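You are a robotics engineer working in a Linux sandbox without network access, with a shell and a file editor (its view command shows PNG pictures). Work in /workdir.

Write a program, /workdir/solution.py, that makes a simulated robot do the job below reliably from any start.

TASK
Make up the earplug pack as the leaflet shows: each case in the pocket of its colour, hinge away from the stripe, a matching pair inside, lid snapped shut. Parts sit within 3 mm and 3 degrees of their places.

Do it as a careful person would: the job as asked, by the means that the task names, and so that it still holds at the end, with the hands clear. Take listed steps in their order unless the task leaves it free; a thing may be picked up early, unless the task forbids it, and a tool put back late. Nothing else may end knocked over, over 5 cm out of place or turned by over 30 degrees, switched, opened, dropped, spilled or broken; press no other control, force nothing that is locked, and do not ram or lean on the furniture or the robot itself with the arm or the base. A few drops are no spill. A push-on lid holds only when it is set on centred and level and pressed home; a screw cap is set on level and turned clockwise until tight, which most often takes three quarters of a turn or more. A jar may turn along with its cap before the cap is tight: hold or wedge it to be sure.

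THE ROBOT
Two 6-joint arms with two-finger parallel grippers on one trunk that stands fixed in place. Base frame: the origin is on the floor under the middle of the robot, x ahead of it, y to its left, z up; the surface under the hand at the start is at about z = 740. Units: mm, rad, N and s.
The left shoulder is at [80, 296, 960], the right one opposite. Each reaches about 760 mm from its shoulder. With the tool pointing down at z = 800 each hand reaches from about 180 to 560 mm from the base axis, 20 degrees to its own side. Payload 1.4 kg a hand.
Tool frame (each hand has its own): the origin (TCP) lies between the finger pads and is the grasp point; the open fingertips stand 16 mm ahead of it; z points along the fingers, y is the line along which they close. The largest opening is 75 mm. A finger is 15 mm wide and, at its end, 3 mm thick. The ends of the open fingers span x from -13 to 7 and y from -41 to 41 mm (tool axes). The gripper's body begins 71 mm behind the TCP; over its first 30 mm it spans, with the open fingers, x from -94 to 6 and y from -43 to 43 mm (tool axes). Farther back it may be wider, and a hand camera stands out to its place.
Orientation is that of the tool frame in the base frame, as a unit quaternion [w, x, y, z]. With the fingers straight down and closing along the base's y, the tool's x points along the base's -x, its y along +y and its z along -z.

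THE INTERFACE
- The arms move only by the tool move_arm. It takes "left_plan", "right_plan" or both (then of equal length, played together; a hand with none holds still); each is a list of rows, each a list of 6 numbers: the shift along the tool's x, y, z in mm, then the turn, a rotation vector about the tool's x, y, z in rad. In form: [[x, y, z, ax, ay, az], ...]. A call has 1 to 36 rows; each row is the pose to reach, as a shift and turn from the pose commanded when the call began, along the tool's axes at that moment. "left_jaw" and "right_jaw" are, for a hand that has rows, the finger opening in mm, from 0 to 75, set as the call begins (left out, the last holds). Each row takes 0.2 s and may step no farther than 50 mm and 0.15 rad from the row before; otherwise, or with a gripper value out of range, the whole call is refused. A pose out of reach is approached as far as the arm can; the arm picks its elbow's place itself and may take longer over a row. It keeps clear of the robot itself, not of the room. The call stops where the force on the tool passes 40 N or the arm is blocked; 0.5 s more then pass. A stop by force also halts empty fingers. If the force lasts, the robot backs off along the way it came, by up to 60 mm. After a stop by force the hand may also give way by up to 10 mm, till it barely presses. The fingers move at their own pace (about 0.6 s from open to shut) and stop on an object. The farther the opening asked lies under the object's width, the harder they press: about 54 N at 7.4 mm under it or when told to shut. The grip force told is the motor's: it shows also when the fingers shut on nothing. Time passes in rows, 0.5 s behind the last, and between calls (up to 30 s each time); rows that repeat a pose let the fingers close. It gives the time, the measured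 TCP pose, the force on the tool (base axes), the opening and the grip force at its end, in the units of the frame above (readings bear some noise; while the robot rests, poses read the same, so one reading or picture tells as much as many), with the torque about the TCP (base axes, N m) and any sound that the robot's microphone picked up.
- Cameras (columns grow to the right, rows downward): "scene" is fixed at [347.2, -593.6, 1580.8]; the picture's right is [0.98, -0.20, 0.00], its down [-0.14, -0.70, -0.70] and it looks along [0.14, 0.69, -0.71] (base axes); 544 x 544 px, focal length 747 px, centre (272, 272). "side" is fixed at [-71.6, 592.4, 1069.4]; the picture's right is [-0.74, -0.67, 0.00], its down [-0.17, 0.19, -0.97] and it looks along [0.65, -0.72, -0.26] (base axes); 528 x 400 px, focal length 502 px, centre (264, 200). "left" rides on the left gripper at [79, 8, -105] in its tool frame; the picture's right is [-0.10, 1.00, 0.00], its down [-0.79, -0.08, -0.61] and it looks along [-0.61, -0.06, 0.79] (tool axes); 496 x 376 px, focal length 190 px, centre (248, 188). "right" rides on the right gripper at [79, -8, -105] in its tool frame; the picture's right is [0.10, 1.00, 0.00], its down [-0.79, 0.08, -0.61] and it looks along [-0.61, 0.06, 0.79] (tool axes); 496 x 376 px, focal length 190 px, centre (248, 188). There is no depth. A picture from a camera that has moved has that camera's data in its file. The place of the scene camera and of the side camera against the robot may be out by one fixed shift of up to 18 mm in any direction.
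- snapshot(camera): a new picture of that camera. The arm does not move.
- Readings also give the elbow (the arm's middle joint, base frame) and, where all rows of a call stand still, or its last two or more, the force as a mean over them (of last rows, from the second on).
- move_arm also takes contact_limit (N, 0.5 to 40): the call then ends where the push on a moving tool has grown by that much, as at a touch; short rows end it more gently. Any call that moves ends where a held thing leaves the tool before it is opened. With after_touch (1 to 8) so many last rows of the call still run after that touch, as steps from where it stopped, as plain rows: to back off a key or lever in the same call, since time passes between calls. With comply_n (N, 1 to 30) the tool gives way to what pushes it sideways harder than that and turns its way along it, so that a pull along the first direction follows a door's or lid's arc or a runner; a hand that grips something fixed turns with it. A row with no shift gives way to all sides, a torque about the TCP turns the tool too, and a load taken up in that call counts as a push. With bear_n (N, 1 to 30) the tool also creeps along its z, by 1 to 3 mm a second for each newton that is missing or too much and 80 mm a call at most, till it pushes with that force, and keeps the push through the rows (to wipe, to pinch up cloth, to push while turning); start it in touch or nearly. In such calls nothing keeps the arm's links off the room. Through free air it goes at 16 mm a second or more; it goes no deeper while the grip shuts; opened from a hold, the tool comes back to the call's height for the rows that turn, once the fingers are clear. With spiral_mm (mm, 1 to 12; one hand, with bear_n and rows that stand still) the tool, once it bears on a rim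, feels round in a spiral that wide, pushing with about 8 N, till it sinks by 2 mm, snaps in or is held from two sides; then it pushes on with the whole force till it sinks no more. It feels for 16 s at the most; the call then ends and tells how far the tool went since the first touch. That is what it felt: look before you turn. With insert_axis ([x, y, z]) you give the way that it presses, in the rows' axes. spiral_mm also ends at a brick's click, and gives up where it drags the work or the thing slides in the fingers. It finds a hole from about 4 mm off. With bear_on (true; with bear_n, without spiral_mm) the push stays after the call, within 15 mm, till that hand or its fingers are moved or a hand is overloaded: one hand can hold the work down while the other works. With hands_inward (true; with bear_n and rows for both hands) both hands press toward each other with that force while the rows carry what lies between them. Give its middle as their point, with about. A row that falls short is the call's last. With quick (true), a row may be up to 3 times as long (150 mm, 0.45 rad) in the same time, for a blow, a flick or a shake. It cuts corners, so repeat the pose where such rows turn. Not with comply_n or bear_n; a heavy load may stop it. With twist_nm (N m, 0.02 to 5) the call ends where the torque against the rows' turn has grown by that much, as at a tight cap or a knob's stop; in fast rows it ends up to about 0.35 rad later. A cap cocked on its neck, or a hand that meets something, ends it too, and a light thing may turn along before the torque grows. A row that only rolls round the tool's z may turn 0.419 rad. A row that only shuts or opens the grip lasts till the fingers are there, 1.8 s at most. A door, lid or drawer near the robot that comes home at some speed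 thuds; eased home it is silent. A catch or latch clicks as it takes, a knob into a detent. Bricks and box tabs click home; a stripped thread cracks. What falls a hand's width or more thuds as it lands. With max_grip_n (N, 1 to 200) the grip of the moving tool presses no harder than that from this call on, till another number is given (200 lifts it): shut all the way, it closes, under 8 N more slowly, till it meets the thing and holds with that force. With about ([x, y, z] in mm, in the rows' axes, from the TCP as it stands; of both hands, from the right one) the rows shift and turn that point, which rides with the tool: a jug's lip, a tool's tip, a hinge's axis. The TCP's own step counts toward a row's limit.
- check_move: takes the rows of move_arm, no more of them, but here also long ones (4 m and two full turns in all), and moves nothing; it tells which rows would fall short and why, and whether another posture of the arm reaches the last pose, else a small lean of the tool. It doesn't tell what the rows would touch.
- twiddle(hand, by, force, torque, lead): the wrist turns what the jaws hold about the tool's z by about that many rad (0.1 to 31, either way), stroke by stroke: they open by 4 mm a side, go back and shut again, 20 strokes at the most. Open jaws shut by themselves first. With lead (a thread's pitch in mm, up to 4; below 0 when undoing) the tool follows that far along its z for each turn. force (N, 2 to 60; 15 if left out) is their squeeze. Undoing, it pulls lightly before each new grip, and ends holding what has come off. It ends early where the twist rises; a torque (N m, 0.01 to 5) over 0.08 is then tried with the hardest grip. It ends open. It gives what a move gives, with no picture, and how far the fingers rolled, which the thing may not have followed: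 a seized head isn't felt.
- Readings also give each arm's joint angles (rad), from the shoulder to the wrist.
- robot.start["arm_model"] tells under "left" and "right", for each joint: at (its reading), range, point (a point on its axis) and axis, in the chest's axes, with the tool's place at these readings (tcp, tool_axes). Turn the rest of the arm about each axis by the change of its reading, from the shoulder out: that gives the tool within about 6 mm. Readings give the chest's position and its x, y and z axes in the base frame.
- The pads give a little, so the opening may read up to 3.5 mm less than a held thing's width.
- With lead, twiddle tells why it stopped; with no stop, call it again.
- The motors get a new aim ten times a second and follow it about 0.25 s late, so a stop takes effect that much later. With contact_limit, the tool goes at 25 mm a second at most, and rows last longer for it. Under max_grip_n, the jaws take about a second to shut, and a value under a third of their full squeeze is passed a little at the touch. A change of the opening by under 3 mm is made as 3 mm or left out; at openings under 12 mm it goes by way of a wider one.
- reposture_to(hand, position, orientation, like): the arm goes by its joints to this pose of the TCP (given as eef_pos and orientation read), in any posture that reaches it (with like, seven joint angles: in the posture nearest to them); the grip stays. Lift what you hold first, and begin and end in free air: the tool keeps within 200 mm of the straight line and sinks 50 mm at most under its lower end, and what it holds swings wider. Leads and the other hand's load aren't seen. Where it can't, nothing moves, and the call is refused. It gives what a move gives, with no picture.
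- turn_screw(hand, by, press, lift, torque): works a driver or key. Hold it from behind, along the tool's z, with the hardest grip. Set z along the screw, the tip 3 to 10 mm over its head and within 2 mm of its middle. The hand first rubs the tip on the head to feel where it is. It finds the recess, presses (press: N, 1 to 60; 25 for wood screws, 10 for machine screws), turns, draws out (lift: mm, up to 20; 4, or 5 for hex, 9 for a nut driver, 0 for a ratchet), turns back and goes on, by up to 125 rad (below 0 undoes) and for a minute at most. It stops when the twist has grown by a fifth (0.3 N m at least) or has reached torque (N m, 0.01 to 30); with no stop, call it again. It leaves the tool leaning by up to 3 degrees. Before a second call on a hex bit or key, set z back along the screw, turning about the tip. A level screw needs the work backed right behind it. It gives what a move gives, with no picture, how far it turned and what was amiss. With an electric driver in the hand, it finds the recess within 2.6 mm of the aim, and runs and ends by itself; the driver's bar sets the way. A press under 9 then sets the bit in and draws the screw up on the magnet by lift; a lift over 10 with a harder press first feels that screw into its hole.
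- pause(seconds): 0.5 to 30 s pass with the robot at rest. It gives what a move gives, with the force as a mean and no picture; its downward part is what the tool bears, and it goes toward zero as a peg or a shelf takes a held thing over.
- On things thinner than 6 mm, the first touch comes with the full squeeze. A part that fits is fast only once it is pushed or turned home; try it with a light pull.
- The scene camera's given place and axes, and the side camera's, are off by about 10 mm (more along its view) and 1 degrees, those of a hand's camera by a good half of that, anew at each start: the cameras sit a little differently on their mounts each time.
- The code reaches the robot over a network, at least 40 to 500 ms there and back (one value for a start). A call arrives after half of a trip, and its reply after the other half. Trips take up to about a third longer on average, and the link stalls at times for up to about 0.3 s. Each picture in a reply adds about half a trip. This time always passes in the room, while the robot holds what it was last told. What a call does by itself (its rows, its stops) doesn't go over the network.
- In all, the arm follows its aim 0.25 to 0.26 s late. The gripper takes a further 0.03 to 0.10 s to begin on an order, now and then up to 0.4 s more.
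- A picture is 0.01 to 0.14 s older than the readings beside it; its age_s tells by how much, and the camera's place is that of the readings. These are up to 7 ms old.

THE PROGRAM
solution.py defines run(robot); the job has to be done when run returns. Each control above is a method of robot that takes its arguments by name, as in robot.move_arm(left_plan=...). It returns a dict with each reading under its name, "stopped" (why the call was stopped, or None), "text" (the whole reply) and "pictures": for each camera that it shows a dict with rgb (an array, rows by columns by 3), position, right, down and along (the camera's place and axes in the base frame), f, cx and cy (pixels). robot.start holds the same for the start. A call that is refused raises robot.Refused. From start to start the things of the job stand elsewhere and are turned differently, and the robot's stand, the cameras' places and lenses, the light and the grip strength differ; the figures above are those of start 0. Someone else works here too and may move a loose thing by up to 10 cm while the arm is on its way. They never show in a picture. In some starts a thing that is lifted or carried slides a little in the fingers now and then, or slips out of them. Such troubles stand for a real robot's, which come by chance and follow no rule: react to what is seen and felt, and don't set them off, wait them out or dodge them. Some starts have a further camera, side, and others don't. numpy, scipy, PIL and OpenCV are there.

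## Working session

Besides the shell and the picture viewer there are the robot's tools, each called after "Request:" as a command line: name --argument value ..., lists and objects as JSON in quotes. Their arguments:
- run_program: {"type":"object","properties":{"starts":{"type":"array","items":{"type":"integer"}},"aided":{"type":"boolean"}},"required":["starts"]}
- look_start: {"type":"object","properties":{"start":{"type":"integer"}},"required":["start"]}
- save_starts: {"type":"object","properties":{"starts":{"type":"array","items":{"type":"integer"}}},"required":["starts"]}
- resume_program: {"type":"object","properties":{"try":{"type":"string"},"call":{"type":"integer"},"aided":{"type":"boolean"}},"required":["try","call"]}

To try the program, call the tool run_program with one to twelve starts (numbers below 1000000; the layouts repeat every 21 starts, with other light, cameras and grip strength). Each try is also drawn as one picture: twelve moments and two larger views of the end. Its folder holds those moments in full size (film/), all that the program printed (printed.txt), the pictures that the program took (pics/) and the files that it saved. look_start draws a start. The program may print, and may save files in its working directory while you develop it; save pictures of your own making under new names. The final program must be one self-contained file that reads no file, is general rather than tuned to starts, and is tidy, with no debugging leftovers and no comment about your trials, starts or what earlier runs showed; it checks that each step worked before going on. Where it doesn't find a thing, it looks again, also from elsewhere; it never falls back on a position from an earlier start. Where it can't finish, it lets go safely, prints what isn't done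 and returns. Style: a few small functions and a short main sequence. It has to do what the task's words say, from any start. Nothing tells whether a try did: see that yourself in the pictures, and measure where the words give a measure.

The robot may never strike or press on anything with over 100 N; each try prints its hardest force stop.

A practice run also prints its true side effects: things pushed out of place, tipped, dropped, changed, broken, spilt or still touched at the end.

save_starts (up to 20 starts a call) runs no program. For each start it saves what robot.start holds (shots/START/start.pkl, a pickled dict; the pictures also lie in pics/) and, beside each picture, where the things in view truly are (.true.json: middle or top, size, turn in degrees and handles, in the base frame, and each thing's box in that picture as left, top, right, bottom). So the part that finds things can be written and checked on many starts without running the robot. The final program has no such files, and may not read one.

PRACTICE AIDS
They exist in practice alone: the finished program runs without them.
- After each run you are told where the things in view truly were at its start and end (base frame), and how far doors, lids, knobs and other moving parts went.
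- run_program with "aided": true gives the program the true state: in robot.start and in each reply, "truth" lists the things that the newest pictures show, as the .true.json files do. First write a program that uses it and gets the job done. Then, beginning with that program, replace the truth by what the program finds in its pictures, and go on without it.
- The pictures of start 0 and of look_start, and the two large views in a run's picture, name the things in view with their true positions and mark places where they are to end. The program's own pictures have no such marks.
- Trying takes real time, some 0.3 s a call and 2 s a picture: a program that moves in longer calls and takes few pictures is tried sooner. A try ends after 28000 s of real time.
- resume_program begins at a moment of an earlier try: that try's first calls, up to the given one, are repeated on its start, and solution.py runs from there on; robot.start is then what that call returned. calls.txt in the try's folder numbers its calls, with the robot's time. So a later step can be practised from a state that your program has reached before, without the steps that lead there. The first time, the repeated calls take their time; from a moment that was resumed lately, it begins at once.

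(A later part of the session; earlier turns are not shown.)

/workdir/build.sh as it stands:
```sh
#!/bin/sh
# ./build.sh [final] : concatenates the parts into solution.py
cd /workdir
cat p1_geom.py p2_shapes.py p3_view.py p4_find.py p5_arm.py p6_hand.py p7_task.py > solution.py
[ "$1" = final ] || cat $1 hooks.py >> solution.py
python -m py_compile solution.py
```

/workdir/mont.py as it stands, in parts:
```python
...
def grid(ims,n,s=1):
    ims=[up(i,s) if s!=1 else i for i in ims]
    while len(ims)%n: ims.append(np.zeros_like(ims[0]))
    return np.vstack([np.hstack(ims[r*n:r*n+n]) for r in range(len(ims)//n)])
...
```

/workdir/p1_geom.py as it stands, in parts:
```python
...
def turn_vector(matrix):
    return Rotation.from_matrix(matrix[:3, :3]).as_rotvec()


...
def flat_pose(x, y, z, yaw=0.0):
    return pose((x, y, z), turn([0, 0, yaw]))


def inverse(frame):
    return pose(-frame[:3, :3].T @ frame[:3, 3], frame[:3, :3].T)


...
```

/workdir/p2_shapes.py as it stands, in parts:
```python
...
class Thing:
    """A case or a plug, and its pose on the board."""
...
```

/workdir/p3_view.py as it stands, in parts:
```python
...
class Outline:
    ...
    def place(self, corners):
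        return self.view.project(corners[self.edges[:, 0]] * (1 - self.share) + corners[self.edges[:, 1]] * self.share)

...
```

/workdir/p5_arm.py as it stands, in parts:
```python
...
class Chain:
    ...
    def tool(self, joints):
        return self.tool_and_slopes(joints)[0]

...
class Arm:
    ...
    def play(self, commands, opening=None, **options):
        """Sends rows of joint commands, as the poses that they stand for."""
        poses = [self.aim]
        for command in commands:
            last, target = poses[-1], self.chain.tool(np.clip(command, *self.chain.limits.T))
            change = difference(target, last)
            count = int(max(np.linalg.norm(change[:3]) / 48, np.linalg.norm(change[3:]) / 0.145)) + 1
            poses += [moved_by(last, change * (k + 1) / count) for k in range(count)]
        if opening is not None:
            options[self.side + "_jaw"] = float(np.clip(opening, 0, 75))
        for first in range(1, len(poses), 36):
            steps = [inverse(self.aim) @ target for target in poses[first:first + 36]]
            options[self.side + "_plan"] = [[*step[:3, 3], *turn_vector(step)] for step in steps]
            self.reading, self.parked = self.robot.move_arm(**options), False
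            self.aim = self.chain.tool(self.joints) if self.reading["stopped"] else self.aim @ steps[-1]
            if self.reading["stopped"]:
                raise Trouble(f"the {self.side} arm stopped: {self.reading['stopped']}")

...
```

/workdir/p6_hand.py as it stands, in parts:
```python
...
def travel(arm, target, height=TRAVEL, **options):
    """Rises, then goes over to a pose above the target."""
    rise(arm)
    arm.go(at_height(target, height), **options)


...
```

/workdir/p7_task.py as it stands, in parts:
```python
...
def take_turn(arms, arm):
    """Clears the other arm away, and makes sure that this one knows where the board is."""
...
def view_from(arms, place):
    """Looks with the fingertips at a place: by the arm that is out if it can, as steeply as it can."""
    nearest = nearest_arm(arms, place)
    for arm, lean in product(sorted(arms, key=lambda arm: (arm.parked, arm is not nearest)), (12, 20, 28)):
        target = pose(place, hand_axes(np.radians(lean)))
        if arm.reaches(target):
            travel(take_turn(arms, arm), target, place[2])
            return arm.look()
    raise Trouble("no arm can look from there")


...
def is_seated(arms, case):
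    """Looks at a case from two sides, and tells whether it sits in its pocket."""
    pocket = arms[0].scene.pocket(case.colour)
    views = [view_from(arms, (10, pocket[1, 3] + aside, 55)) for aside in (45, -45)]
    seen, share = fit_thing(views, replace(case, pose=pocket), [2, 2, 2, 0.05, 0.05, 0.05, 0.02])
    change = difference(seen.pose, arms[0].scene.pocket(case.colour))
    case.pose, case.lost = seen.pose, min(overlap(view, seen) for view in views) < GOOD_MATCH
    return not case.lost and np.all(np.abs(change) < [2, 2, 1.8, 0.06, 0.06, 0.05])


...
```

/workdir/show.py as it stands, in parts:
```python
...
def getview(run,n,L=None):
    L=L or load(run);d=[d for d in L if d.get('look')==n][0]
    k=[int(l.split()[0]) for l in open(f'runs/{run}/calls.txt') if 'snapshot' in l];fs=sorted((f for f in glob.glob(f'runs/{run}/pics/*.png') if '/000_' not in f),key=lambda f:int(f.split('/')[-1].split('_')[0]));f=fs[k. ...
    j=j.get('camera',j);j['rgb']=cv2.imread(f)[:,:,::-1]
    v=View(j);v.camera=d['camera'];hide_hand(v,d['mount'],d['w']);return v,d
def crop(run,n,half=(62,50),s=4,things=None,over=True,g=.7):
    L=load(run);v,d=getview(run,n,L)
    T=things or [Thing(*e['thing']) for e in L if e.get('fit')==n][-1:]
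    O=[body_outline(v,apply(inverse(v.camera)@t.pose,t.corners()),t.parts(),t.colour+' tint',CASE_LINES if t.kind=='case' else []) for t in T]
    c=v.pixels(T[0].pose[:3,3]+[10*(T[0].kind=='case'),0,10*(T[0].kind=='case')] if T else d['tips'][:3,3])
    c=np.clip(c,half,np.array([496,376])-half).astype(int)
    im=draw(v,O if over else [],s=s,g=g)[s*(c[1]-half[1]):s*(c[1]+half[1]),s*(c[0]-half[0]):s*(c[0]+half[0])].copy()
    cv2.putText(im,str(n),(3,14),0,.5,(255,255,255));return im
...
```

Request:
run_program --starts '[0,1,4,6,7,8]' --aided true

```text
start 0: the program ran to its end; ended at 101 s after 67 calls; force stops 0; side effects: none; picture: runs/016_start0/film.png
truly, at the start (base frame, mm): tinted case middle [535.0, 245.0, 756.0], turned -90.0 degrees; silicone plug middle [438.0, -28.0, 766.0], turned -90.0 degrees; silicone plug middle [438.0, 236.0, 766.0], turned -90.0 degrees; tinted case middle [535.0, -155.0, 756.0], turned -90.0 degrees; silicone plug middle [438.0, 140.0, 766.0], turned -90.0 degrees; silicone plug middle [438.0, -124.0, 766.0], turned -90.0 degrees; tinted case middle [535.0, 315.0, 756.0], turned -90.0 degrees; silicone plug middle [438.0, 188.0, 766.0], turned -90.0 degrees; silicone plug middle [438.0, 20.0, 766.0], turned -90.0 degrees; tinted case middle [535.0, -85.0, 756.0], turned -90.0 degrees; silicone plug middle [438.0, -76.0, 766.0], turned -90.0 degrees; silicone plug middle [438.0, 284.0, 766.0], turned -90.0 degrees; red case lid middle [571.0, 245.0, 767.0], turned to 146.3 degrees (shut 0.0, open 170.0); green case lid middle [571.0, 315.0, 767.0], turned to 146.3 degrees (shut 0.0, open 170.0); earplug board middle [510.0, 80.0, 751.0], turned -90.0 degrees; yellow pyjama top middle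 [480.0, -566.0, 768.0], its own corners (two of the hem, then the upper outer ends) [[417.0, -548.0, 742.0], [446.0, -635.0, 742.0], [476.0, -662.0, 741.0], [436.0, -483.0, 741.0]], the middle of its top edge [580.0, -586.0, 742.0], 20% lying open
truly, at the end (base frame, mm): tinted case middle [459.0, 79.0, 756.0], turned -91.0 degrees; silicone plug middle [438.0, -28.0, 766.0], turned -90.0 degrees; silicone plug middle [438.0, 236.0, 766.0], turned -90.0 degrees; tinted case middle [535.0, -155.0, 756.0], turned -90.0 degrees; silicone plug middle [438.0, 140.0, 766.0], turned -90.0 degrees; silicone plug middle [438.0, -124.0, 766.0], turned -90.0 degrees; tinted case middle [535.0, 315.0, 756.0], turned -90.0 degrees; silicone plug middle [438.0, 188.0, 766.0], turned -90.0 degrees; silicone plug middle [438.0, 20.0, 766.0], turned -90.0 degrees; tinted case middle [535.0, -85.0, 756.0], turned -90.0 degrees; silicone plug middle [438.0, -76.0, 766.0], turned -90.0 degrees; silicone plug middle [438.0, 284.0, 766.0], turned -90.0 degrees; red case lid middle [495.0, 79.0, 767.0], turned to 147.3 degrees (shut 0.0, open 170.0); earplug board middle [510.0, 80.0, 751.0], turned -90.0 degrees; pack tray middle [540.0, 80.0, 755.0], turned -90.0 degrees; blue case lid middle [571.0, -85.0, 767.0], turned to 146.5 degrees (shut 0.0, open 170.0)
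truly, parts that move: red case lid turns from 0 (shut) to 170 (open) degrees: 146.3 at the start, 146.3 to 147.3 on the way, 147.3 at the end; green case lid turns from 0 (shut) to 170 (open) degrees: 146.3 at the start, 146.3 to 146.4 on the way, 146.4 at the end; yellow case lid turns from 0 (shut) to 170 (open) degrees: 146.3 at the start, 146.3 to 146.3 on the way, 146.3 at the end; blue case lid turns from 0 (shut) to 170 (open) degrees: 146.3 at the start, 146.3 to 146.5 on the way, 146.5 at the end
^^^^^^^^^^^^^^^^^^^^^^^^^^^^^^^^^^^^^^^
  File "solution.py", line 1130, in play
    try: _play(self, commands, opening, **o)
         ~~~~~^^^^^^^^^^^^^^^^^^^^^^^^^^^^^^
  File "solution.py", line 670, in play
    self.reading, self.parked = self.robot.move_arm(**options), False
                                ~~~~~~~~~~~~~~~~~~~^^^^^^^^^^^
           ~~~~~~~~~~~~^^
Refused: 1889.3829927368206 is not a number from -1500 to 1500

start 1: the program ran to its end; ended at 156 s after 95 calls; force stops 0; side effects: tinted green is still touched; picture: runs/016_start1/film.png
truly, at the start (base frame, mm): tinted case middle [535.0, 145.0, 756.0], turned -90.0 degrees; silicone plug middle [438.0, -128.0, 766.0], turned -90.0 degrees; silicone plug middle [438.0, 136.0, 766.0], turned -90.0 degrees; tinted case middle [535.0, -255.0, 756.0], turned -90.0 degrees; silicone plug middle [438.0, 40.0, 766.0], turned -90.0 degrees; silicone plug middle [438.0, -224.0, 766.0], turned -90.0 degrees; tinted case middle [535.0, 215.0, 756.0], turned -90.0 degrees; silicone plug middle [438.0, 88.0, 766.0], turned -90.0 degrees; silicone plug middle [438.0, -80.0, 766.0], turned -90.0 degrees; tinted case middle [535.0, -185.0, 756.0], turned -90.0 degrees;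 silicone plug middle [438.0, -176.0, 766.0], turned -90.0 degrees; silicone plug middle [438.0, 184.0, 766.0], turned -90.0 degrees; red case lid middle [571.0, 145.0, 767.0], turned to 146.3 degrees (shut 0.0, open 170.0); earplug board middle [510.0, -20.0, 751.0], turned -90.0 degrees; green case lid middle [571.0, 215.0, 767.0], turned to 146.3 degrees (shut 0.0, open 170.0); pack tray middle [540.0, -20.0, 755.0], turned -90.0 degrees
truly, at the end (base frame, mm): tinted case middle [546.0, 62.0, 760.0], turned -90.0 degrees; silicone plug middle [438.0, -128.0, 766.0], turned -90.0 degrees; silicone plug middle [438.0, 136.0, 766.0], turned -90.0 degrees; tinted case middle [545.0, 7.0, 760.0], turned -90.0 degrees; silicone plug middle [438.0, 40.0, 766.0], turned -90.0 degrees; silicone plug middle [438.0, -224.0, 766.0], turned -90.0 degrees; tinted case middle [480.0, -27.0, 794.0], turned -89.0 degrees; silicone plug middle [438.0, 88.0, 766.0], turned -90.0 degrees; silicone plug middle [438.0, -80.0, 766.0], turned -90.0 degrees; tinted case middle [535.0, -185.0, 756.0], turned -90.0 degrees; silicone plug middle [438.0, -176.0, 766.0], turned -90.0 degrees; silicone plug middle [438.0, 184.0, 766.0], turned -90.0 degrees; green case lid middle [516.0, -27.0, 806.0], turned to 146.9 degrees (shut 0.0, open 170.0); earplug board middle [510.0, -20.0, 751.0], turned -90.0 degrees; pack tray middle [540.0, -20.0, 755.0], turned -90.0 degrees; yellow case lid middle [581.0, 7.0, 771.0], turned to 146.7 degrees (shut 0.0, open 170.0)
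truly, parts that move: red case lid turns from 0 (shut) to 170 (open) degrees: 146.3 at the start, 146.3 to 146.7 on the way, 146.7 at the end; green case lid turns from 0 (shut) to 170 (open) degrees: 146.3 at the start, 146.3 to 146.9 on the way, 146.9 at the end; blue case lid turns from 0 (shut) to 170 (open) degrees: 146.3 at the start, 146.3 to 146.4 on the way, 146.4 at the end; yellow case lid turns from 0 (shut) to 170 (open) degrees: 146.3 at the start, 146.3 to 146.7 on the way, 146.7 at the end
np.append(target[:3, 3] - frame[:3, 3], turn_vector(target[:3, :3] @ frame[:3, :3].T))
                                                   ~~~~~~~~~~~^^^^^^^^^^^^^^^^^^^^^^^^^^^^^^^^^^
  File "solution.py", line 21, in turn_vector
    return Rotation.from_matrix(matrix[:3, :3]).as_rotvec()
           ~~~~~~~~~~~~~~~~~~~~^^^^^^^^^^^^^^^^
  File "scipy/spatial/transform/_rotation.pyx", line 1143, in scipy.spatial.transform._rotation.Rotation.from_matrix
ValueError: Non-positive determinant (left-handed or null coordinate frame) in rotation matrix 0: [[ 0.  0. -0.]
 [ 0.  0. -0.]
 [-0. -0.  0.]].

start 4: the program ran to its end; ended at 140 s after 94 calls; force stops 0; side effects: tinted green is still touched; picture: runs/016_start4/film.png
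truly, at the start (base frame, mm): tinted case middle [535.0, 95.0, 756.0], turned -90.0 degrees; silicone plug middle [438.0, -178.0, 766.0], turned -90.0 degrees; silicone plug middle [438.0, 86.0, 766.0], turned -90.0 degrees; tinted case middle [535.0, -305.0, 756.0], turned -90.0 degrees; silicone plug middle [438.0, -10.0, 766.0], turned -90.0 degrees; silicone plug middle [438.0, -274.0, 766.0], turned -90.0 degrees; tinted case middle [535.0, 165.0, 756.0], turned -90.0 degrees; silicone plug middle [438.0, 38.0, 766.0], turned -90.0 degrees; silicone plug middle [438.0, -130.0, 766.0], turned -90.0 degrees; tinted case middle [535.0, -235.0, 756.0], turned -90.0 degrees; silicone plug middle [438.0, -226.0, 766.0], turned -90.0 degrees; silicone plug middle [438.0, 134.0, 766.0], turned -90.0 degrees; earplug board middle [510.0, -70.0, 751.0], turned -90.0 degrees; blue case lid middle [571.0, -235.0, 767.0], turned to 146.3 degrees (shut 0.0, open 170.0); pack tray middle [540.0, -70.0, 755.0], turned -90.0 degrees; yellow case lid middle [571.0, -305.0, 767.0], turned to 146.3 degrees (shut 0.0, open 170.0)
truly, at the end (base frame, mm): tinted case middle [547.0, 12.0, 760.0], turned -90.0 degrees; silicone plug middle [438.0, -178.0, 766.0], turned -90.0 degrees; silicone plug middle [438.0, 86.0, 766.0], turned -90.0 degrees; tinted case middle [545.0, -43.0, 760.0], turned -90.0 degrees; silicone plug middle [438.0, -10.0, 766.0], turned -90.0 degrees; silicone plug middle [438.0, -274.0, 766.0], turned -90.0 degrees; tinted case middle [535.0, 61.0, 795.0], turned -92.0 degrees; silicone plug middle [438.0, 38.0, 766.0], turned -90.0 degrees; silicone plug middle [438.0, -130.0, 766.0], turned -90.0 degrees; tinted case middle [535.0, -235.0, 756.0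], turned -90.0 degrees; silicone plug middle [438.0, -226.0, 766.0], turned -90.0 degrees; silicone plug middle [438.0, 134.0, 766.0], turned -90.0 degrees; green case lid middle [570.0, 60.0, 807.0], turned to 146.7 degrees (shut 0.0, open 170.0); red case lid middle [582.0, 12.0, 771.0], turned to 146.6 degrees (shut 0.0, open 170.0); yellow case lid middle [581.0, -44.0, 771.0], turned to 146.7 degrees (shut 0.0, open 170.0); pack tray middle [541.0, -70.0, 755.0], turned -90.0 degrees
truly, parts that move: blue case lid turns from 0 (shut) to 170 (open) degrees: 146.3 at the start, 146.3 to 146.3 on the way, 146.3 at the end; yellow case lid turns from 0 (shut) to 170 (open) degrees: 146.3 at the start, 146.3 to 146.7 on the way, 146.7 at the end; green case lid turns from 0 (shut) to 170 (open) degrees: 146.3 at the start, 146.3 to 146.7 on the way, 146.7 at the end; red case lid turns from 0 (shut) to 170 (open) degrees: 146.3 at the start, 146.3 to 146.6 on the way, 146.6 at the end
np.append(target[:3, 3] - frame[:3, 3], turn_vector(target[:3, :3] @ frame[:3, :3].T))
                                                   ~~~~~~~~~~~^^^^^^^^^^^^^^^^^^^^^^^^^^^^^^^^^^
  File "solution.py", line 21, in turn_vector
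    return Rotation.from_matrix(matrix[:3, :3]).as_rotvec()
           ~~~~~~~~~~~~~~~~~~~~^^^^^^^^^^^^^^^^
  File "scipy/spatial/transform/_rotation.pyx", line 1143, in scipy.spatial.transform._rotation.Rotation.from_matrix
ValueError: Non-positive determinant (left-handed or null coordinate frame) in rotation matrix 0: [[ 0. -0. -0.]
 [-0.  0.  0.]
 [-0.  0.  0.]].

start 6: the program ran to its end; ended at 142 s after 85 calls; force stops 0; side effects: none; picture: runs/016_start6/film.png
truly, at the start (base frame, mm): tinted case middle [535.0, 195.0, 756.0], turned -90.0 degrees; silicone plug middle [438.0, -78.0, 766.0], turned -90.0 degrees; silicone plug middle [438.0, 186.0, 766.0], turned -90.0 degrees; tinted case middle [535.0, -205.0, 756.0], turned -90.0 degrees; silicone plug middle [438.0, 90.0, 766.0], turned -90.0 degrees; silicone plug middle [438.0, -174.0, 766.0], turned -90.0 degrees; tinted case middle [535.0, 265.0, 756.0], turned -90.0 degrees; silicone plug middle [438.0, 138.0, 766.0], turned -90.0 degrees; silicone plug middle [438.0, -30.0, 766.0], turned -90.0 degrees; tinted case middle [535.0, -135.0, 756.0], turned -90.0 degrees; silicone plug middle [438.0, -126.0, 766.0], turned -90.0 degrees; silicone plug middle [438.0, 234.0, 766.0], turned -90.0 degrees; earplug board middle [510.0, 30.0, 751.0], turned -90.0 degrees; pack tray middle [540.0, 30.0, 755.0], turned -90.0 degrees; yellow pyjama top middle [479.0, -616.0, 769.0], its own corners (two of the hem, then the upper outer ends) [[417.0, -598.0, 742.0], [446.0, -686.0, 742.0], [476.0, -713.0, 741.0], [437.0, -533.0, 741.0]], the middle of its top edge [580.0, -633.0, 747.0], 20% lying open; red case lid middle [571.0, 195.0, 767.0], turned to 146.3 degrees (shut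 0.0, open 170.0)
truly, at the end (base frame, mm): tinted case middle [545.0, 112.0, 760.0], turned -89.0 degrees; silicone plug middle [438.0, -78.0, 766.0], turned -90.0 degrees; silicone plug middle [438.0, 186.0, 766.0], turned -90.0 degrees; tinted case middle [546.0, 58.0, 760.0], turned -90.0 degrees; silicone plug middle [438.0, 90.0, 766.0], turned -90.0 degrees; silicone plug middle [438.0, -174.0, 766.0], turned -90.0 degrees; tinted case middle [546.0, 2.0, 760.0], turned -90.0 degrees; silicone plug middle [438.0, 138.0, 766.0], turned -90.0 degrees; silicone plug middle [438.0, -30.0, 766.0], turned -90.0 degrees; tinted case middle [535.0, -135.0, 756.0], turned -90.0 degrees; silicone plug middle [438.0, -126.0, 766.0], turned -90.0 degrees; silicone plug middle [438.0, 234.0, 766.0], turned -90.0 degrees; green case lid middle [582.0, 3.0, 771.0], turned to 146.7 degrees (shut 0.0, open 170.0); pack tray middle [540.0, 30.0, 755.0], turned -90.0 degrees; earplug board middle [510.0, 30.0, 751.0], turned -90.0 degrees; yellow case lid middle [581.0, 58.0, 771.0], turned to 146.6 degrees (shut 0.0, open 170.0)
truly, parts that move: red case lid turns from 0 (shut) to 170 (open) degrees: 146.3 at the start, 146.3 to 146.7 on the way, 146.7 at the end; green case lid turns from 0 (shut) to 170 (open) degrees: 146.3 at the start, 146.3 to 146.7 on the way, 146.7 at the end; blue case lid turns from 0 (shut) to 170 (open) degrees: 146.3 at the start, 146.3 to 146.3 on the way, 146.3 at the end; yellow case lid turns from 0 (shut) to 170 (open) degrees: 146.3 at the start, 146.3 to 146.6 on the way, 146.6 at the end
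^^^^^^^^^^^^^^^^^^^^^^^^^^^^^^^^^^^^^^^^^^^
  File "solution.py", line 1130, in play
    try: _play(self, commands, opening, **o)
         ~~~~~^^^^^^^^^^^^^^^^^^^^^^^^^^^^^^
  File "solution.py", line 670, in play
    self.reading, self.parked = self.robot.move_arm(**options), False
                                ~~~~~~~~~~~~~~~~~~~^^^^^^^^^^^
           ~~~~~~~~~~~~^^
Refused: row 7 steps farther than a row can; nothing moved

start 7: the program ran to its end; ended at 225 s after 120 calls; force stops 0; side effects: none; picture: runs/016_start7/film.png
truly, at the start (base frame, mm): tinted case middle [535.0, 195.0, 756.0], turned -90.0 degrees; silicone plug middle [438.0, -78.0, 766.0], turned -90.0 degrees; silicone plug middle [438.0, 186.0, 766.0], turned -90.0 degrees; tinted case middle [535.0, -205.0, 756.0], turned -90.0 degrees; silicone plug middle [438.0, 90.0, 766.0], turned -90.0 degrees; silicone plug middle [438.0, -174.0, 766.0], turned -90.0 degrees; tinted case middle [535.0, 265.0, 756.0], turned -90.0 degrees; silicone plug middle [438.0, 138.0, 766.0], turned -90.0 degrees; silicone plug middle [438.0, -30.0, 766.0], turned -90.0 degrees; tinted case middle [535.0, -135.0, 756.0], turned -90.0 degrees; silicone plug middle [438.0, -126.0, 766.0], turned -90.0 degrees; silicone plug middle [438.0, 234.0, 766.0], turned -90.0 degrees; red case lid middle [571.0, 195.0, 767.0], turned to 146.3 degrees (shut 0.0, open 170.0); green case lid middle [571.0, 265.0, 767.0], turned to 146.3 degrees (shut 0.0, open 170.0); earplug board middle [510.0, 30.0, 751.0], turned -90.0 degrees; blue case lid middle [571.0, -135.0, 767.0], turned to 146.3 degrees (shut 0.0, open 170.0)
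truly, at the end (base frame, mm): tinted case middle [546.0, 113.0, 760.0], turned -90.0 degrees; silicone plug middle [438.0, -78.0, 766.0], turned -90.0 degrees; silicone plug middle [438.0, 186.0, 766.0], turned -90.0 degrees; tinted case middle [546.0, 58.0, 760.0], turned -90.0 degrees; silicone plug middle [438.0, 90.0, 766.0], turned -90.0 degrees; silicone plug middle [438.0, -174.0, 766.0], turned -90.0 degrees; tinted case middle [545.0, 2.0, 760.0], turned -90.0 degrees; silicone plug middle [438.0, 138.0, 766.0], turned -90.0 degrees; silicone plug middle [438.0, -30.0, 766.0], turned -90.0 degrees; tinted case middle [535.0, -135.0, 756.0], turned -90.0 degrees; silicone plug middle [438.0, -126.0, 766.0], turned -90.0 degrees; silicone plug middle [438.0, 234.0, 766.0], turned -90.0 degrees; pack tray middle [540.0, 30.0, 755.0], turned -90.0 degrees; earplug board middle [510.0, 30.0, 751.0], turned -90.0 degrees; green case lid middle [581.0, 2.0, 771.0], turned to 146.6 degrees (shut 0.0, open 170.0); yellow case lid middle [581.0, 58.0, 771.0], turned to 146.7 degrees (shut 0.0, open 170.0)
truly, parts that move: red case lid turns from 0 (shut) to 170 (open) degrees: 146.3 at the start, 146.3 to 146.8 on the way, 146.8 at the end; green case lid turns from 0 (shut) to 170 (open) degrees: 146.3 at the start, 146.3 to 146.6 on the way, 146.6 at the end; blue case lid turns from 0 (shut) to 170 (open) degrees: 146.3 at the start, 146.3 to 146.4 on the way, 146.4 at the end; yellow case lid turns from 0 (shut) to 170 (open) degrees: 146.3 at the start, 146.3 to 146.7 on the way, 146.7 at the end
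^^^^^^^^^^^^^^^^^^^^^^^^^^^^^^^^^^^^^^^^^^^
  File "solution.py", line 1130, in play
    try: _play(self, commands, opening, **o)
         ~~~~~^^^^^^^^^^^^^^^^^^^^^^^^^^^^^^
  File "solution.py", line 670, in play
    self.reading, self.parked = self.robot.move_arm(**options), False
                                ~~~~~~~~~~~~~~~~~~~^^^^^^^^^^^
           ~~~~~~~~~~~~^^
Refused: row 1 steps farther than a row can; nothing moved

start 8: the program ran to its end; ended at 97 s after 69 calls; force stops 0; side effects: tinted red is still touched; tinted red does not stay where it was left; picture: runs/016_start8/film.png
truly, at the start (base frame, mm): tinted case middle [535.0, 195.0, 756.0], turned -90.0 degrees; silicone plug middle [438.0, -78.0, 766.0], turned -90.0 degrees; silicone plug middle [438.0, 186.0, 766.0], turned -90.0 degrees; tinted case middle [535.0, -205.0, 756.0], turned -90.0 degrees; silicone plug middle [438.0, 90.0, 766.0], turned -90.0 degrees; silicone plug middle [438.0, -174.0, 766.0], turned -90.0 degrees; tinted case middle [535.0, 265.0, 756.0], turned -90.0 degrees; silicone plug middle [438.0, 138.0, 766.0], turned -90.0 degrees; silicone plug middle [438.0, -30.0, 766.0], turned -90.0 degrees; tinted case middle [535.0, -135.0, 756.0], turned -90.0 degrees; silicone plug middle [438.0, -126.0, 766.0], turned -90.0 degrees; silicone plug middle [438.0, 234.0, 766.0], turned -90.0 degrees; red case lid middle [571.0, 195.0, 767.0], turned to 146.3 degrees (shut 0.0, open 170.0); green case lid middle [571.0, 265.0, 767.0], turned to 146.3 degrees (shut 0.0, open 170.0); earplug board middle [510.0, 30.0, 751.0], turned -90.0 degrees; blue case lid middle [571.0, -135.0, 767.0], turned to 146.3 degrees (shut 0.0, open 170.0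)
truly, at the end (base frame, mm): tinted case middle [546.0, 113.0, 809.0], turned -90.0 degrees; silicone plug middle [438.0, -78.0, 766.0], turned -90.0 degrees; silicone plug middle [438.0, 186.0, 766.0], turned -90.0 degrees; tinted case middle [535.0, -205.0, 756.0], turned -90.0 degrees; silicone plug middle [438.0, 90.0, 766.0], turned -90.0 degrees; silicone plug middle [438.0, -174.0, 766.0], turned -90.0 degrees; tinted case middle [535.0, 265.0, 756.0], turned -90.0 degrees; silicone plug middle [438.0, 138.0, 766.0], turned -90.0 degrees; silicone plug middle [438.0, -30.0, 766.0], turned -90.0 degrees; tinted case middle [535.0, -135.0, 756.0], turned -90.0 degrees; silicone plug middle [438.0, -126.0, 766.0], turned -90.0 degrees; silicone plug middle [438.0, 234.0, 766.0], turned -90.0 degrees; red case lid middle [581.0, 113.0, 822.0], turned to 147.6 degrees (shut 0.0, open 170.0); pack tray middle [540.0, 30.0, 755.0], turned -90.0 degrees; earplug board middle [510.0, 30.0, 751.0], turned -90.0 degrees; green case lid middle [571.0, 265.0, 767.0], turned to 146.4 degrees (shut 0.0, open 170.0)
truly, parts that move: red case lid turns from 0 (shut) to 170 (open) degrees: 146.3 at the start, 146.3 to 147.6 on the way, 147.6 at the end; green case lid turns from 0 (shut) to 170 (open) degrees: 146.3 at the start, 146.3 to 146.4 on the way, 146.4 at the end; blue case lid turns from 0 (shut) to 170 (open) degrees: 146.3 at the start, 146.3 to 146.4 on the way, 146.4 at the end; yellow case lid turns from 0 (shut) to 170 (open) degrees: 146.3 at the start, 146.3 to 146.3 on the way, 146.3 at the end
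^^^^^^^^^^^^^^^^^^^^^^^^^^^^^^^^^^^^^^^^^^^
  File "solution.py", line 1130, in play
    try: _play(self, commands, opening, **o)
         ~~~~~^^^^^^^^^^^^^^^^^^^^^^^^^^^^^^
  File "solution.py", line 670, in play
    self.reading, self.parked = self.robot.move_arm(**options), False
                                ~~~~~~~~~~~~~~~~~~~^^^^^^^^^^^
           ~~~~~~~~~~~~^^
Refused: row 1 steps farther than a row can; nothing moved
```

```bash
cd /workdir && python - <<'E'
s=open('p5_arm.py').read()
a=s.index('        for first in range(1, len(poses), 36)');b=s.index('            if self.reading["stopped"]:')
s=s[:a]+'''        for first in range(1, len(poses), 36):
            rows = poses[first:first + 36]
            steps = [inverse(self.aim) @ target for target in rows]
            options[self.side + "_plan"] = [[*step[:3, 3], *turn_vector(step)] for step in steps]
            self.reading, self.parked = self.robot.move_arm(**options), False
            self.aim = self.chain.tool(self.joints) if self.reading["stopped"] else rows[-1]
'''+s[b:]
open('p5_arm.py','w').write(s)
E
./build.sh; grep -v spot runs/016_start0/log.txt | sed -n 12,75p | cut -c1-150
```

```text
  16 r 16r (-145.3,-407.7,181.4|r-0.1 p10.2 y3.0) dq[-587 -675  759  -14 -151 -616] miss[-2 11 -4 -3 -1 -1] w74.9 F[-3  0  0] 
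SEAT_CASE red
PICK left red case (-3.0,0.0,5.9|r0.0 p25.0 y-0.0)
  17 l 18r (22.2,166.9,41.5|r-0.1 p25.0 y-0.6) dq[ 325  636 -244 -645   91  351] miss[ 4 -1  0  2  2  2] w47.0 F[-1  1 -1] 
  18 look (21.7,167.4,40.9|r0.0 p25.0 y-0.8) jump[-0.5  0.5 -0.6] sh 0.97 chi 0.6 tray[-0.1 -0.1]
       red case (25.1,165.4,-0.0|r-0.0 p0.0 y-0.8) d[ 0.3 -0.1 -0. ] lid 147 sh 0.79 ov 0.93 TRUE [ 25.  165.   -0.2] t0 y0
  19 l 9r (20.9,166.0,6.3|r-0.0 p24.9 y-0.8) dq[   4   72   33 -107    1    4] miss[ 1  2 -5  0  1  1] w47.0 F[-3  1  1] 
  20 look (21.7,166.4,6.7|r-0.1 p25.0 y-0.7) jump[0.8 0.4 0.5] sh 0.92 chi 0.7 tray[-0.  -0.2]
       red case (25.1,165.4,-0.0|r-0.0 p-0.0 y-0.6) d[-0. -0.  0.] lid 147 sh 0.85 ov 0.91 TRUE [ 25.  165.   -0.2] t0 y0
  21 l 6r (21.7,166.8,6.7|r-0.1 p25.0 y-0.6) dq[0 0 0 0 0 0] miss[1 0 0 0 0 0] w34.3 F[0 2 0] 
PUT left red case (-0.3,0.0,7.5|r0.0 p-25.0 y-0.0)
  22 l 8r (21.9,167.7,40.5|r-0.1 p24.7 y-0.5) dq[  0 -72 -37 110   0   0] miss[ 2 -6  5 -2  0  0] w34.3 F[1 0 0] 
  23 l 9r (34.4,80.2,40.5|r-0.2 p25.8 y-0.1) dq[ 185   91 -163   59   80  176] miss[-2 -5  4 -9 -1 -1] w34.3 F[ 3 -2  1] 
  24 look (33.9,79.2,40.6|r-0.1 p25.8 y-0.3) jump[-0.4 -1.   0.1] sh 0.97 chi 1.4 tray[-0.1 -0.2]
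       red case (37.4,79.2,34.7|r-0.1 p-0.4 y0.6) d[-0.   0.   0.8] lid 147 sh 0.86 ov 0.87 TRUE [38.  79.  33.8] t1 y1
  25 l 7r (35.7,80.3,21.2|r-0.3 p26.5 y-1.0) dq[ -5  29  42 -88  -7 -15] miss[-1  0  4 -6 -1 -1] w34.3 F[ 2 -2  0] 
  26 look (35.1,81.4,20.0|r-0.2 p26.3 y-0.9) jump[-0.6  1.1 -1.1] sh 0.98 chi 1.5 tray[ 0.  -0.1]
       red case (38.7,81.3,14.1|r-0.2 p-1.0 y0.1) d[-0.  -0.1  0.7] lid 147 sh 0.88 ov 0.82 TRUE [39.  82.  13.8] t2 y0
  27 l 8r (30.6,82.9,9.6|r0.2 p25.1 y-0.9) dq[ 0 25  0  0  0  0] miss[ 0  4 -2  0  0  0] w34.3 F[0 0 0] 
  28 look (31.6,82.6,10.7|r0.1 p25.3 y-0.9) jump[ 1.  -0.4  1.1] sh 0.94 chi 0.8 tray[-0.  -0.1]
       red case (35.0,82.4,4.7|r0.1 p0.2 y0.1) d[ 0.  -0.1  0.7] lid 147 sh 0.85 ov 0.82 TRUE [36.  83.   3.8] t1 y0
  29 l 6r (31.8,83.5,10.7|r0.1 p25.3 y-0.8) dq[0 7 0 0 0 0] miss[2 7 0 0 0 0] w34.3 F[-3  0  1] 
  30 look (31.6,82.7,10.7|r0.1 p25.3 y-0.9) jump[-0.2 -0.8 -0. ] sh 0.96 chi 1.1 tray[ 0.  -0.1]
       red case (35.1,82.5,4.7|r0.1 p0.2 y0.0) d[ 0.  -0.1  0.7] lid 147 sh 0.86 ov 0.81 TRUE [36.  83.   3.8] t1 y0
  31 l 3r (31.6,82.8,10.7|r0.2 p25.3 y-1.0) dq[0 0 0 0 0 0] miss[0 0 0 0 0 2] w42.2 F[ 0 -1 -1] 
  32 l 7r (34.6,81.8,16.9|r-0.1 p26.0 y-1.0) dq[  0 -17   0   0   0   0] miss[ 0 -5  2  0  0  0] w42.2 F[ 3 -1 -1] 
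  33 l 7r (34.3,81.8,40.6|r-0.1 p26.1 y-1.0) dq[  0 -46 -29  75   0   0] miss[ 0 -1 -5  7  0  0] w42.2 F[0 0 0] 
IS_SEATED red case
  34 l 9r (10.7,128.5,55.3|r-0.1 p11.9 y-0.0) dq[-106   68 -219  384  -83  -67] miss[ 3 -3  6 -5  2  3] w42.2 F[ 1 -1  0] 
  35 look (10.4,129.2,55.6|r-0.2 p11.9 y0.2) jump[-0.3  0.7  0.3] sh 0.96 chi 1.2 tray[ 0. -0.]
  36 l 9r (10.5,37.2,57.0|r-0.1 p12.1 y0.0) dq[ 185  119 -217  107   39  178] miss[ 0  3  2 -2  1  0] w42.2 F[0 0 0] 
  37 look (9.7,37.2,56.6|r0.1 p12.1 y-0.1) jump[-0.8 -0.  -0.4] sh 0.96 chi 1.2 tray[ 0.  -0.1]
       red case (34.1,82.2,5.6|r1.1 p2.4 y1.4) d[-1.  -0.3  2.1] lid 147 sh 0.81 ov 0.78 TRUE [36.  83.   3.8] t0 y0
TROUBLE in seat_case the red case doesn't sit in its pocket
SEAT_CASE red
PICK left red case (-3.0,0.0,5.9|r0.0 p25.0 y-0.0)
  38 l 8r (31.5,82.6,39.5|r0.9 p22.3 y1.6) dq[ -71 -140  337 -368   65  -65] miss[ 3 -7  3  1  4 -2] w47.3 F[1 0 0] 
  39 look (31.7,82.9,38.9|r0.9 p22.2 y1.7) jump[ 0.2  0.4 -0.5] sh 0.97 chi 0.7 tray[ 0.1 -0. ]
       red case (33.8,82.7,5.6|r1.0 p2.5 y0.6) d[-0.3  0.5  0. ] lid 147 sh 0.77 ov 0.83 TRUE [36.  83.   3.8] t0 y0
  40 l 8r (31.9,83.1,13.0|r0.9 p22.6 y0.5) dq[  2  39  47 -92  -2 -18] miss[2 1 2 0 3 3] w47.3 F[0 0 0] 
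  41 look (31.8,82.8,13.0|r0.9 p22.6 y0.5) jump[-0.1 -0.3  0. ] sh 0.95 chi 0.4 tray[ 0.  -0.1]
       red case (33.0,82.4,5.6|r1.0 p2.5 y0.9) d[-0.8 -0.2  0. ] lid 147 sh 0.71 ov 0.80 TRUE [36.  83.   3.8] t0 y0
  42 l 6r (30.0,82.8,12.6|r0.6 p22.1 y0.7) dq[ 0  0  0 10 -5  8] miss[2 0 0 3 2 4] w47.3 F[ 1  0 -1] 
  43 look (29.9,82.0,12.7|r0.6 p22.1 y0.5) jump[-0.1 -0.8  0. ] sh 0.95 chi 1.1 tray[-0.  -0.1]
       red case (32.9,82.3,5.6|r1.0 p2.4 y1.1) d[-0.1 -0.1  0. ] lid 147 sh 0.71 ov 0.82 TRUE [36.  83.   3.8] t0 y0
  44 l 6r (30.2,82.4,12.7|r0.7 p22.2 y1.0) dq[0 0 0 4 2 8] miss[ 0  0  0  4 -3  0] w47.3 F[ 2 -1  0] 
  45 look (30.2,82.6,12.7|r0.7 p22.2 y1.1) jump[ 0.   0.2 -0. ] sh 0.95 chi 0.7 tray[0. 0.]
       red case (33.0,82.6,5.6|r1.0 p2.5 y0.8) d[0.1 0.3 0. ] lid 147 sh 0.72 ov 0.81 TRUE [36.  83.   3.8] t0 y0
  46 l 6r (30.2,82.6,12.7|r0.7 p22.2 y1.1) dq[0 0 0 0 0 0] miss[0 0 0 0 0 0] w34.3 F[0 0 0] 
PUT left red case (0.0,0.0,7.6|r0.0 p-24.7 y-0.0)
  47 l 7r (31.7,82.0,42.5|r0.7 p22.3 y1.1) dq[  0 -50 -37  86   0   0] miss[ 0 -5 10 -5  0  0] w34.3 F[ 5 -2  0] 
  48 l 6r (35.7,80.8,41.3|r-0.4 p25.9 y-0.2) dq[  -1  -40   91 -120   -6  -21] miss[ 0  0 -2  1  2  1] w34.3 F[-2  0  0] 
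  49 look (35.7,80.6,41.4|r-0.5 p25.9 y-0.2) jump[-0.1 -0.3  0.1] sh 0.97 chi 0.7 tray[-0.   0.1]
       red case (38.9,80.4,34.8|r-0.5 p-2.2 y-0.8) d[ 0.  -0.1  0.3] lid 147 sh 0.86 ov 0.83 TRUE [42.  80.  32.8] t4 y-1
  50 l 7r (36.5,80.8,21.2|r-0.5 p25.0 y0.5) dq[ -2  51  -9 -25   1  11] miss[ 0  1 -3  3  1 -1] w34.3 F[-2  1  0] 
  51 look (36.4,81.5,20.9|r-0.4 p24.9 y0.6) jump[-0.1  0.7 -0.3] sh 0.97 chi 0.4 tray[0.  0.1]
       red case (39.6,81.4,14.3|r-0.4 p-1.4 y0.1) d[ 0.  -0.1  0.3] lid 147 sh 0.80 ov 0.78 TRUE [42.  82.  12.8] t3 y0
  52 l 9r (33.3,82.5,12.9|r-0.2 p24.1 y0.6) dq[ 0 26  0  0  0  0] miss[ 0 10 -2  2  0  0] w34.3 F[-2  0  1] 
  53 look (33.9,82.0,14.0|r-0.2 p24.2 y0.5) jump[ 0.6 -0.4  1.1] sh 0.97 chi 1.0 tray[0.  0.1]
       red case (36.9,82.0,6.7|r-0.2 p-1.3 y0.4) d[-0.  -0.1 -0.4] lid 147 sh 0.60 ov 0.74 TRUE [40.  82.   5.8] t8 y0
  54 l 6r (34.6,81.8,14.5|r-0.3 p24.3 y0.5) dq[ 0 11  0  0  0  0] miss[ 0 11  2  0  0  0] w34.3 F[-1  0  2] 
  55 look (34.0,82.0,14.0|r-0.2 p24.2 y0.6) jump[-0.6  0.2 -0.6] sh 0.97 chi 0.5 tray[-0.   0.1]
       red case (37.0,82.0,6.7|r-0.2 p-1.3 y0.4) d[-0.  -0.1 -0.4] lid 147 sh 0.60 ov 0.74 TRUE [40.  82.   5.8] t8 y0
TROUBLE in put the red case doesn't go down into its place
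```

```bash
cd /workdir && rm -f v/a.png; grep -A6 IS_SEATED runs/016_start*/log.txt | grep TRUE | sed 's/runs.016_//; s/log.txt-//; s/  */ /g' | cut -c1-150; cat > t15.py <<'E'
from show import *
ims=[]
for run,n,col,y in (('016_start0',35,'red',82.5),('016_start0',37,'red',82.5)):
    v,d=getview(run,n)
    ims.append(crop(run,n,half=(42,42),s=8,things=[Thing('case',col,d['tray']@flat_pose(35.4,y,3.5))]))
cv2.imwrite('v/a.png',grid(ims,2))
E
python t15.py
```

```text
start0/ red case (34.1,82.2,5.6|r1.1 p2.4 y1.4) d[-1. -0.3 2.1] lid 147 sh 0.81 ov 0.78 TRUE [36. 83. 3.8] t0 y0
start1/ red case (34.5,81.8,4.6|r1.3 p1.6 y1.8) d[-0.5 -1. 1.1] lid 145 sh 0.81 ov 0.72 TRUE [36. 82. 3.8] t0 y0
start1/ yellow case (35.1,27.2,3.6|r0.8 p0.4 y0.8) d[ 0.1 -0.6 0.1] lid 146 sh 0.85 ov 0.47 TRUE [35. 27. 3.8] t0 y0
start4/ red case (36.2,82.6,4.0|r-1.1 p1.0 y-2.1) d[0.6 0.3 0.5] lid 147 sh 0.76 ov 0.55 TRUE [37. 82. 3.8] t0 y0
start4/ yellow case (35.5,27.0,3.7|r-0.1 p-0.4 y-0.8) d[-0.2 -0.4 0.2] lid 147 sh 0.87 ov 0.56 TRUE [35. 27. 3.8] t0 y0
start6/ red case (34.0,81.8,5.2|r0.9 p2.2 y2.2) d[-1.2 -0.9 1.7] lid 147 sh 0.78 ov 0.78 TRUE [35. 82. 3.8] t0 y1
start6/ yellow case (35.5,27.2,3.8|r1.1 p0.6 y1.0) d[ 0.3 -0.5 0.3] lid 146 sh 0.83 ov 0.74 TRUE [36. 28. 3.8] t0 y0
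start7/ red case (34.8,82.2,4.7|r1.5 p1.4 y1.2) d[-0.5 -0.4 1.2] lid 146 sh 0.76 ov 0.77 TRUE [36. 83. 3.8] t0 y0
start7/ yellow case (35.6,27.4,3.9|r0.2 p0.4 y0.3) d[ 0.6 -0.2 0.4] lid 146 sh 0.81 ov 0.60 TRUE [36. 28. 3.8] t0 y0
```

View /workdir/v/a.png

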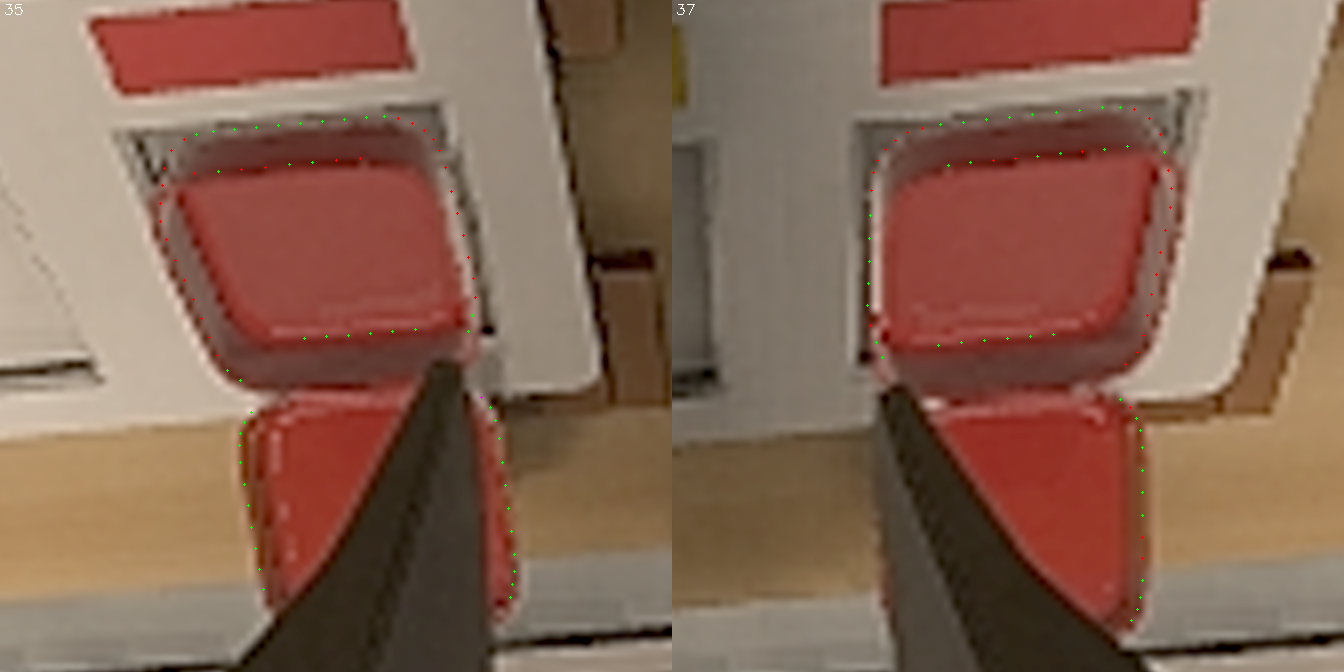

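```bash
cd /workdir && python - <<'E'
s=open('p7_task.py').read()
s=s.replace("travel(take_turn(arms, arm), target, place[2])","travel(take_turn(arms, arm), target, place[2], opening=14)")
s=s.replace("[2, 2, 1.8, 0.06, 0.06, 0.05]","[3, 3, 3, 0.08, 0.08, 0.07]")
open('p7_task.py','w').write(s)
E
./build.sh; cat > sm.py <<'E'
"""short summary of runs: python sm.py 017"""
import sys,glob,re
for f in sorted(glob.glob(f'/workdir/runs/{sys.argv[1]}*/log.txt')):
    t=open(f).read().split('\n');n=0;o=[]
    for l in t:
        m=re.match(r' *(\d+) ',l)
        if m: n=m.group(1)
        if l.startswith('TROUBLE in') and l.split()[2].endswith('_case'): o.append(f'{n}:{l[11:][:110]}')
        if 'Error' in l or 'Refused' in l: o.append(l[:100])
    print(f.split('/')[-2],n,'calls');[print('    ',x) for x in o]
E
```

```text
(no output)
```

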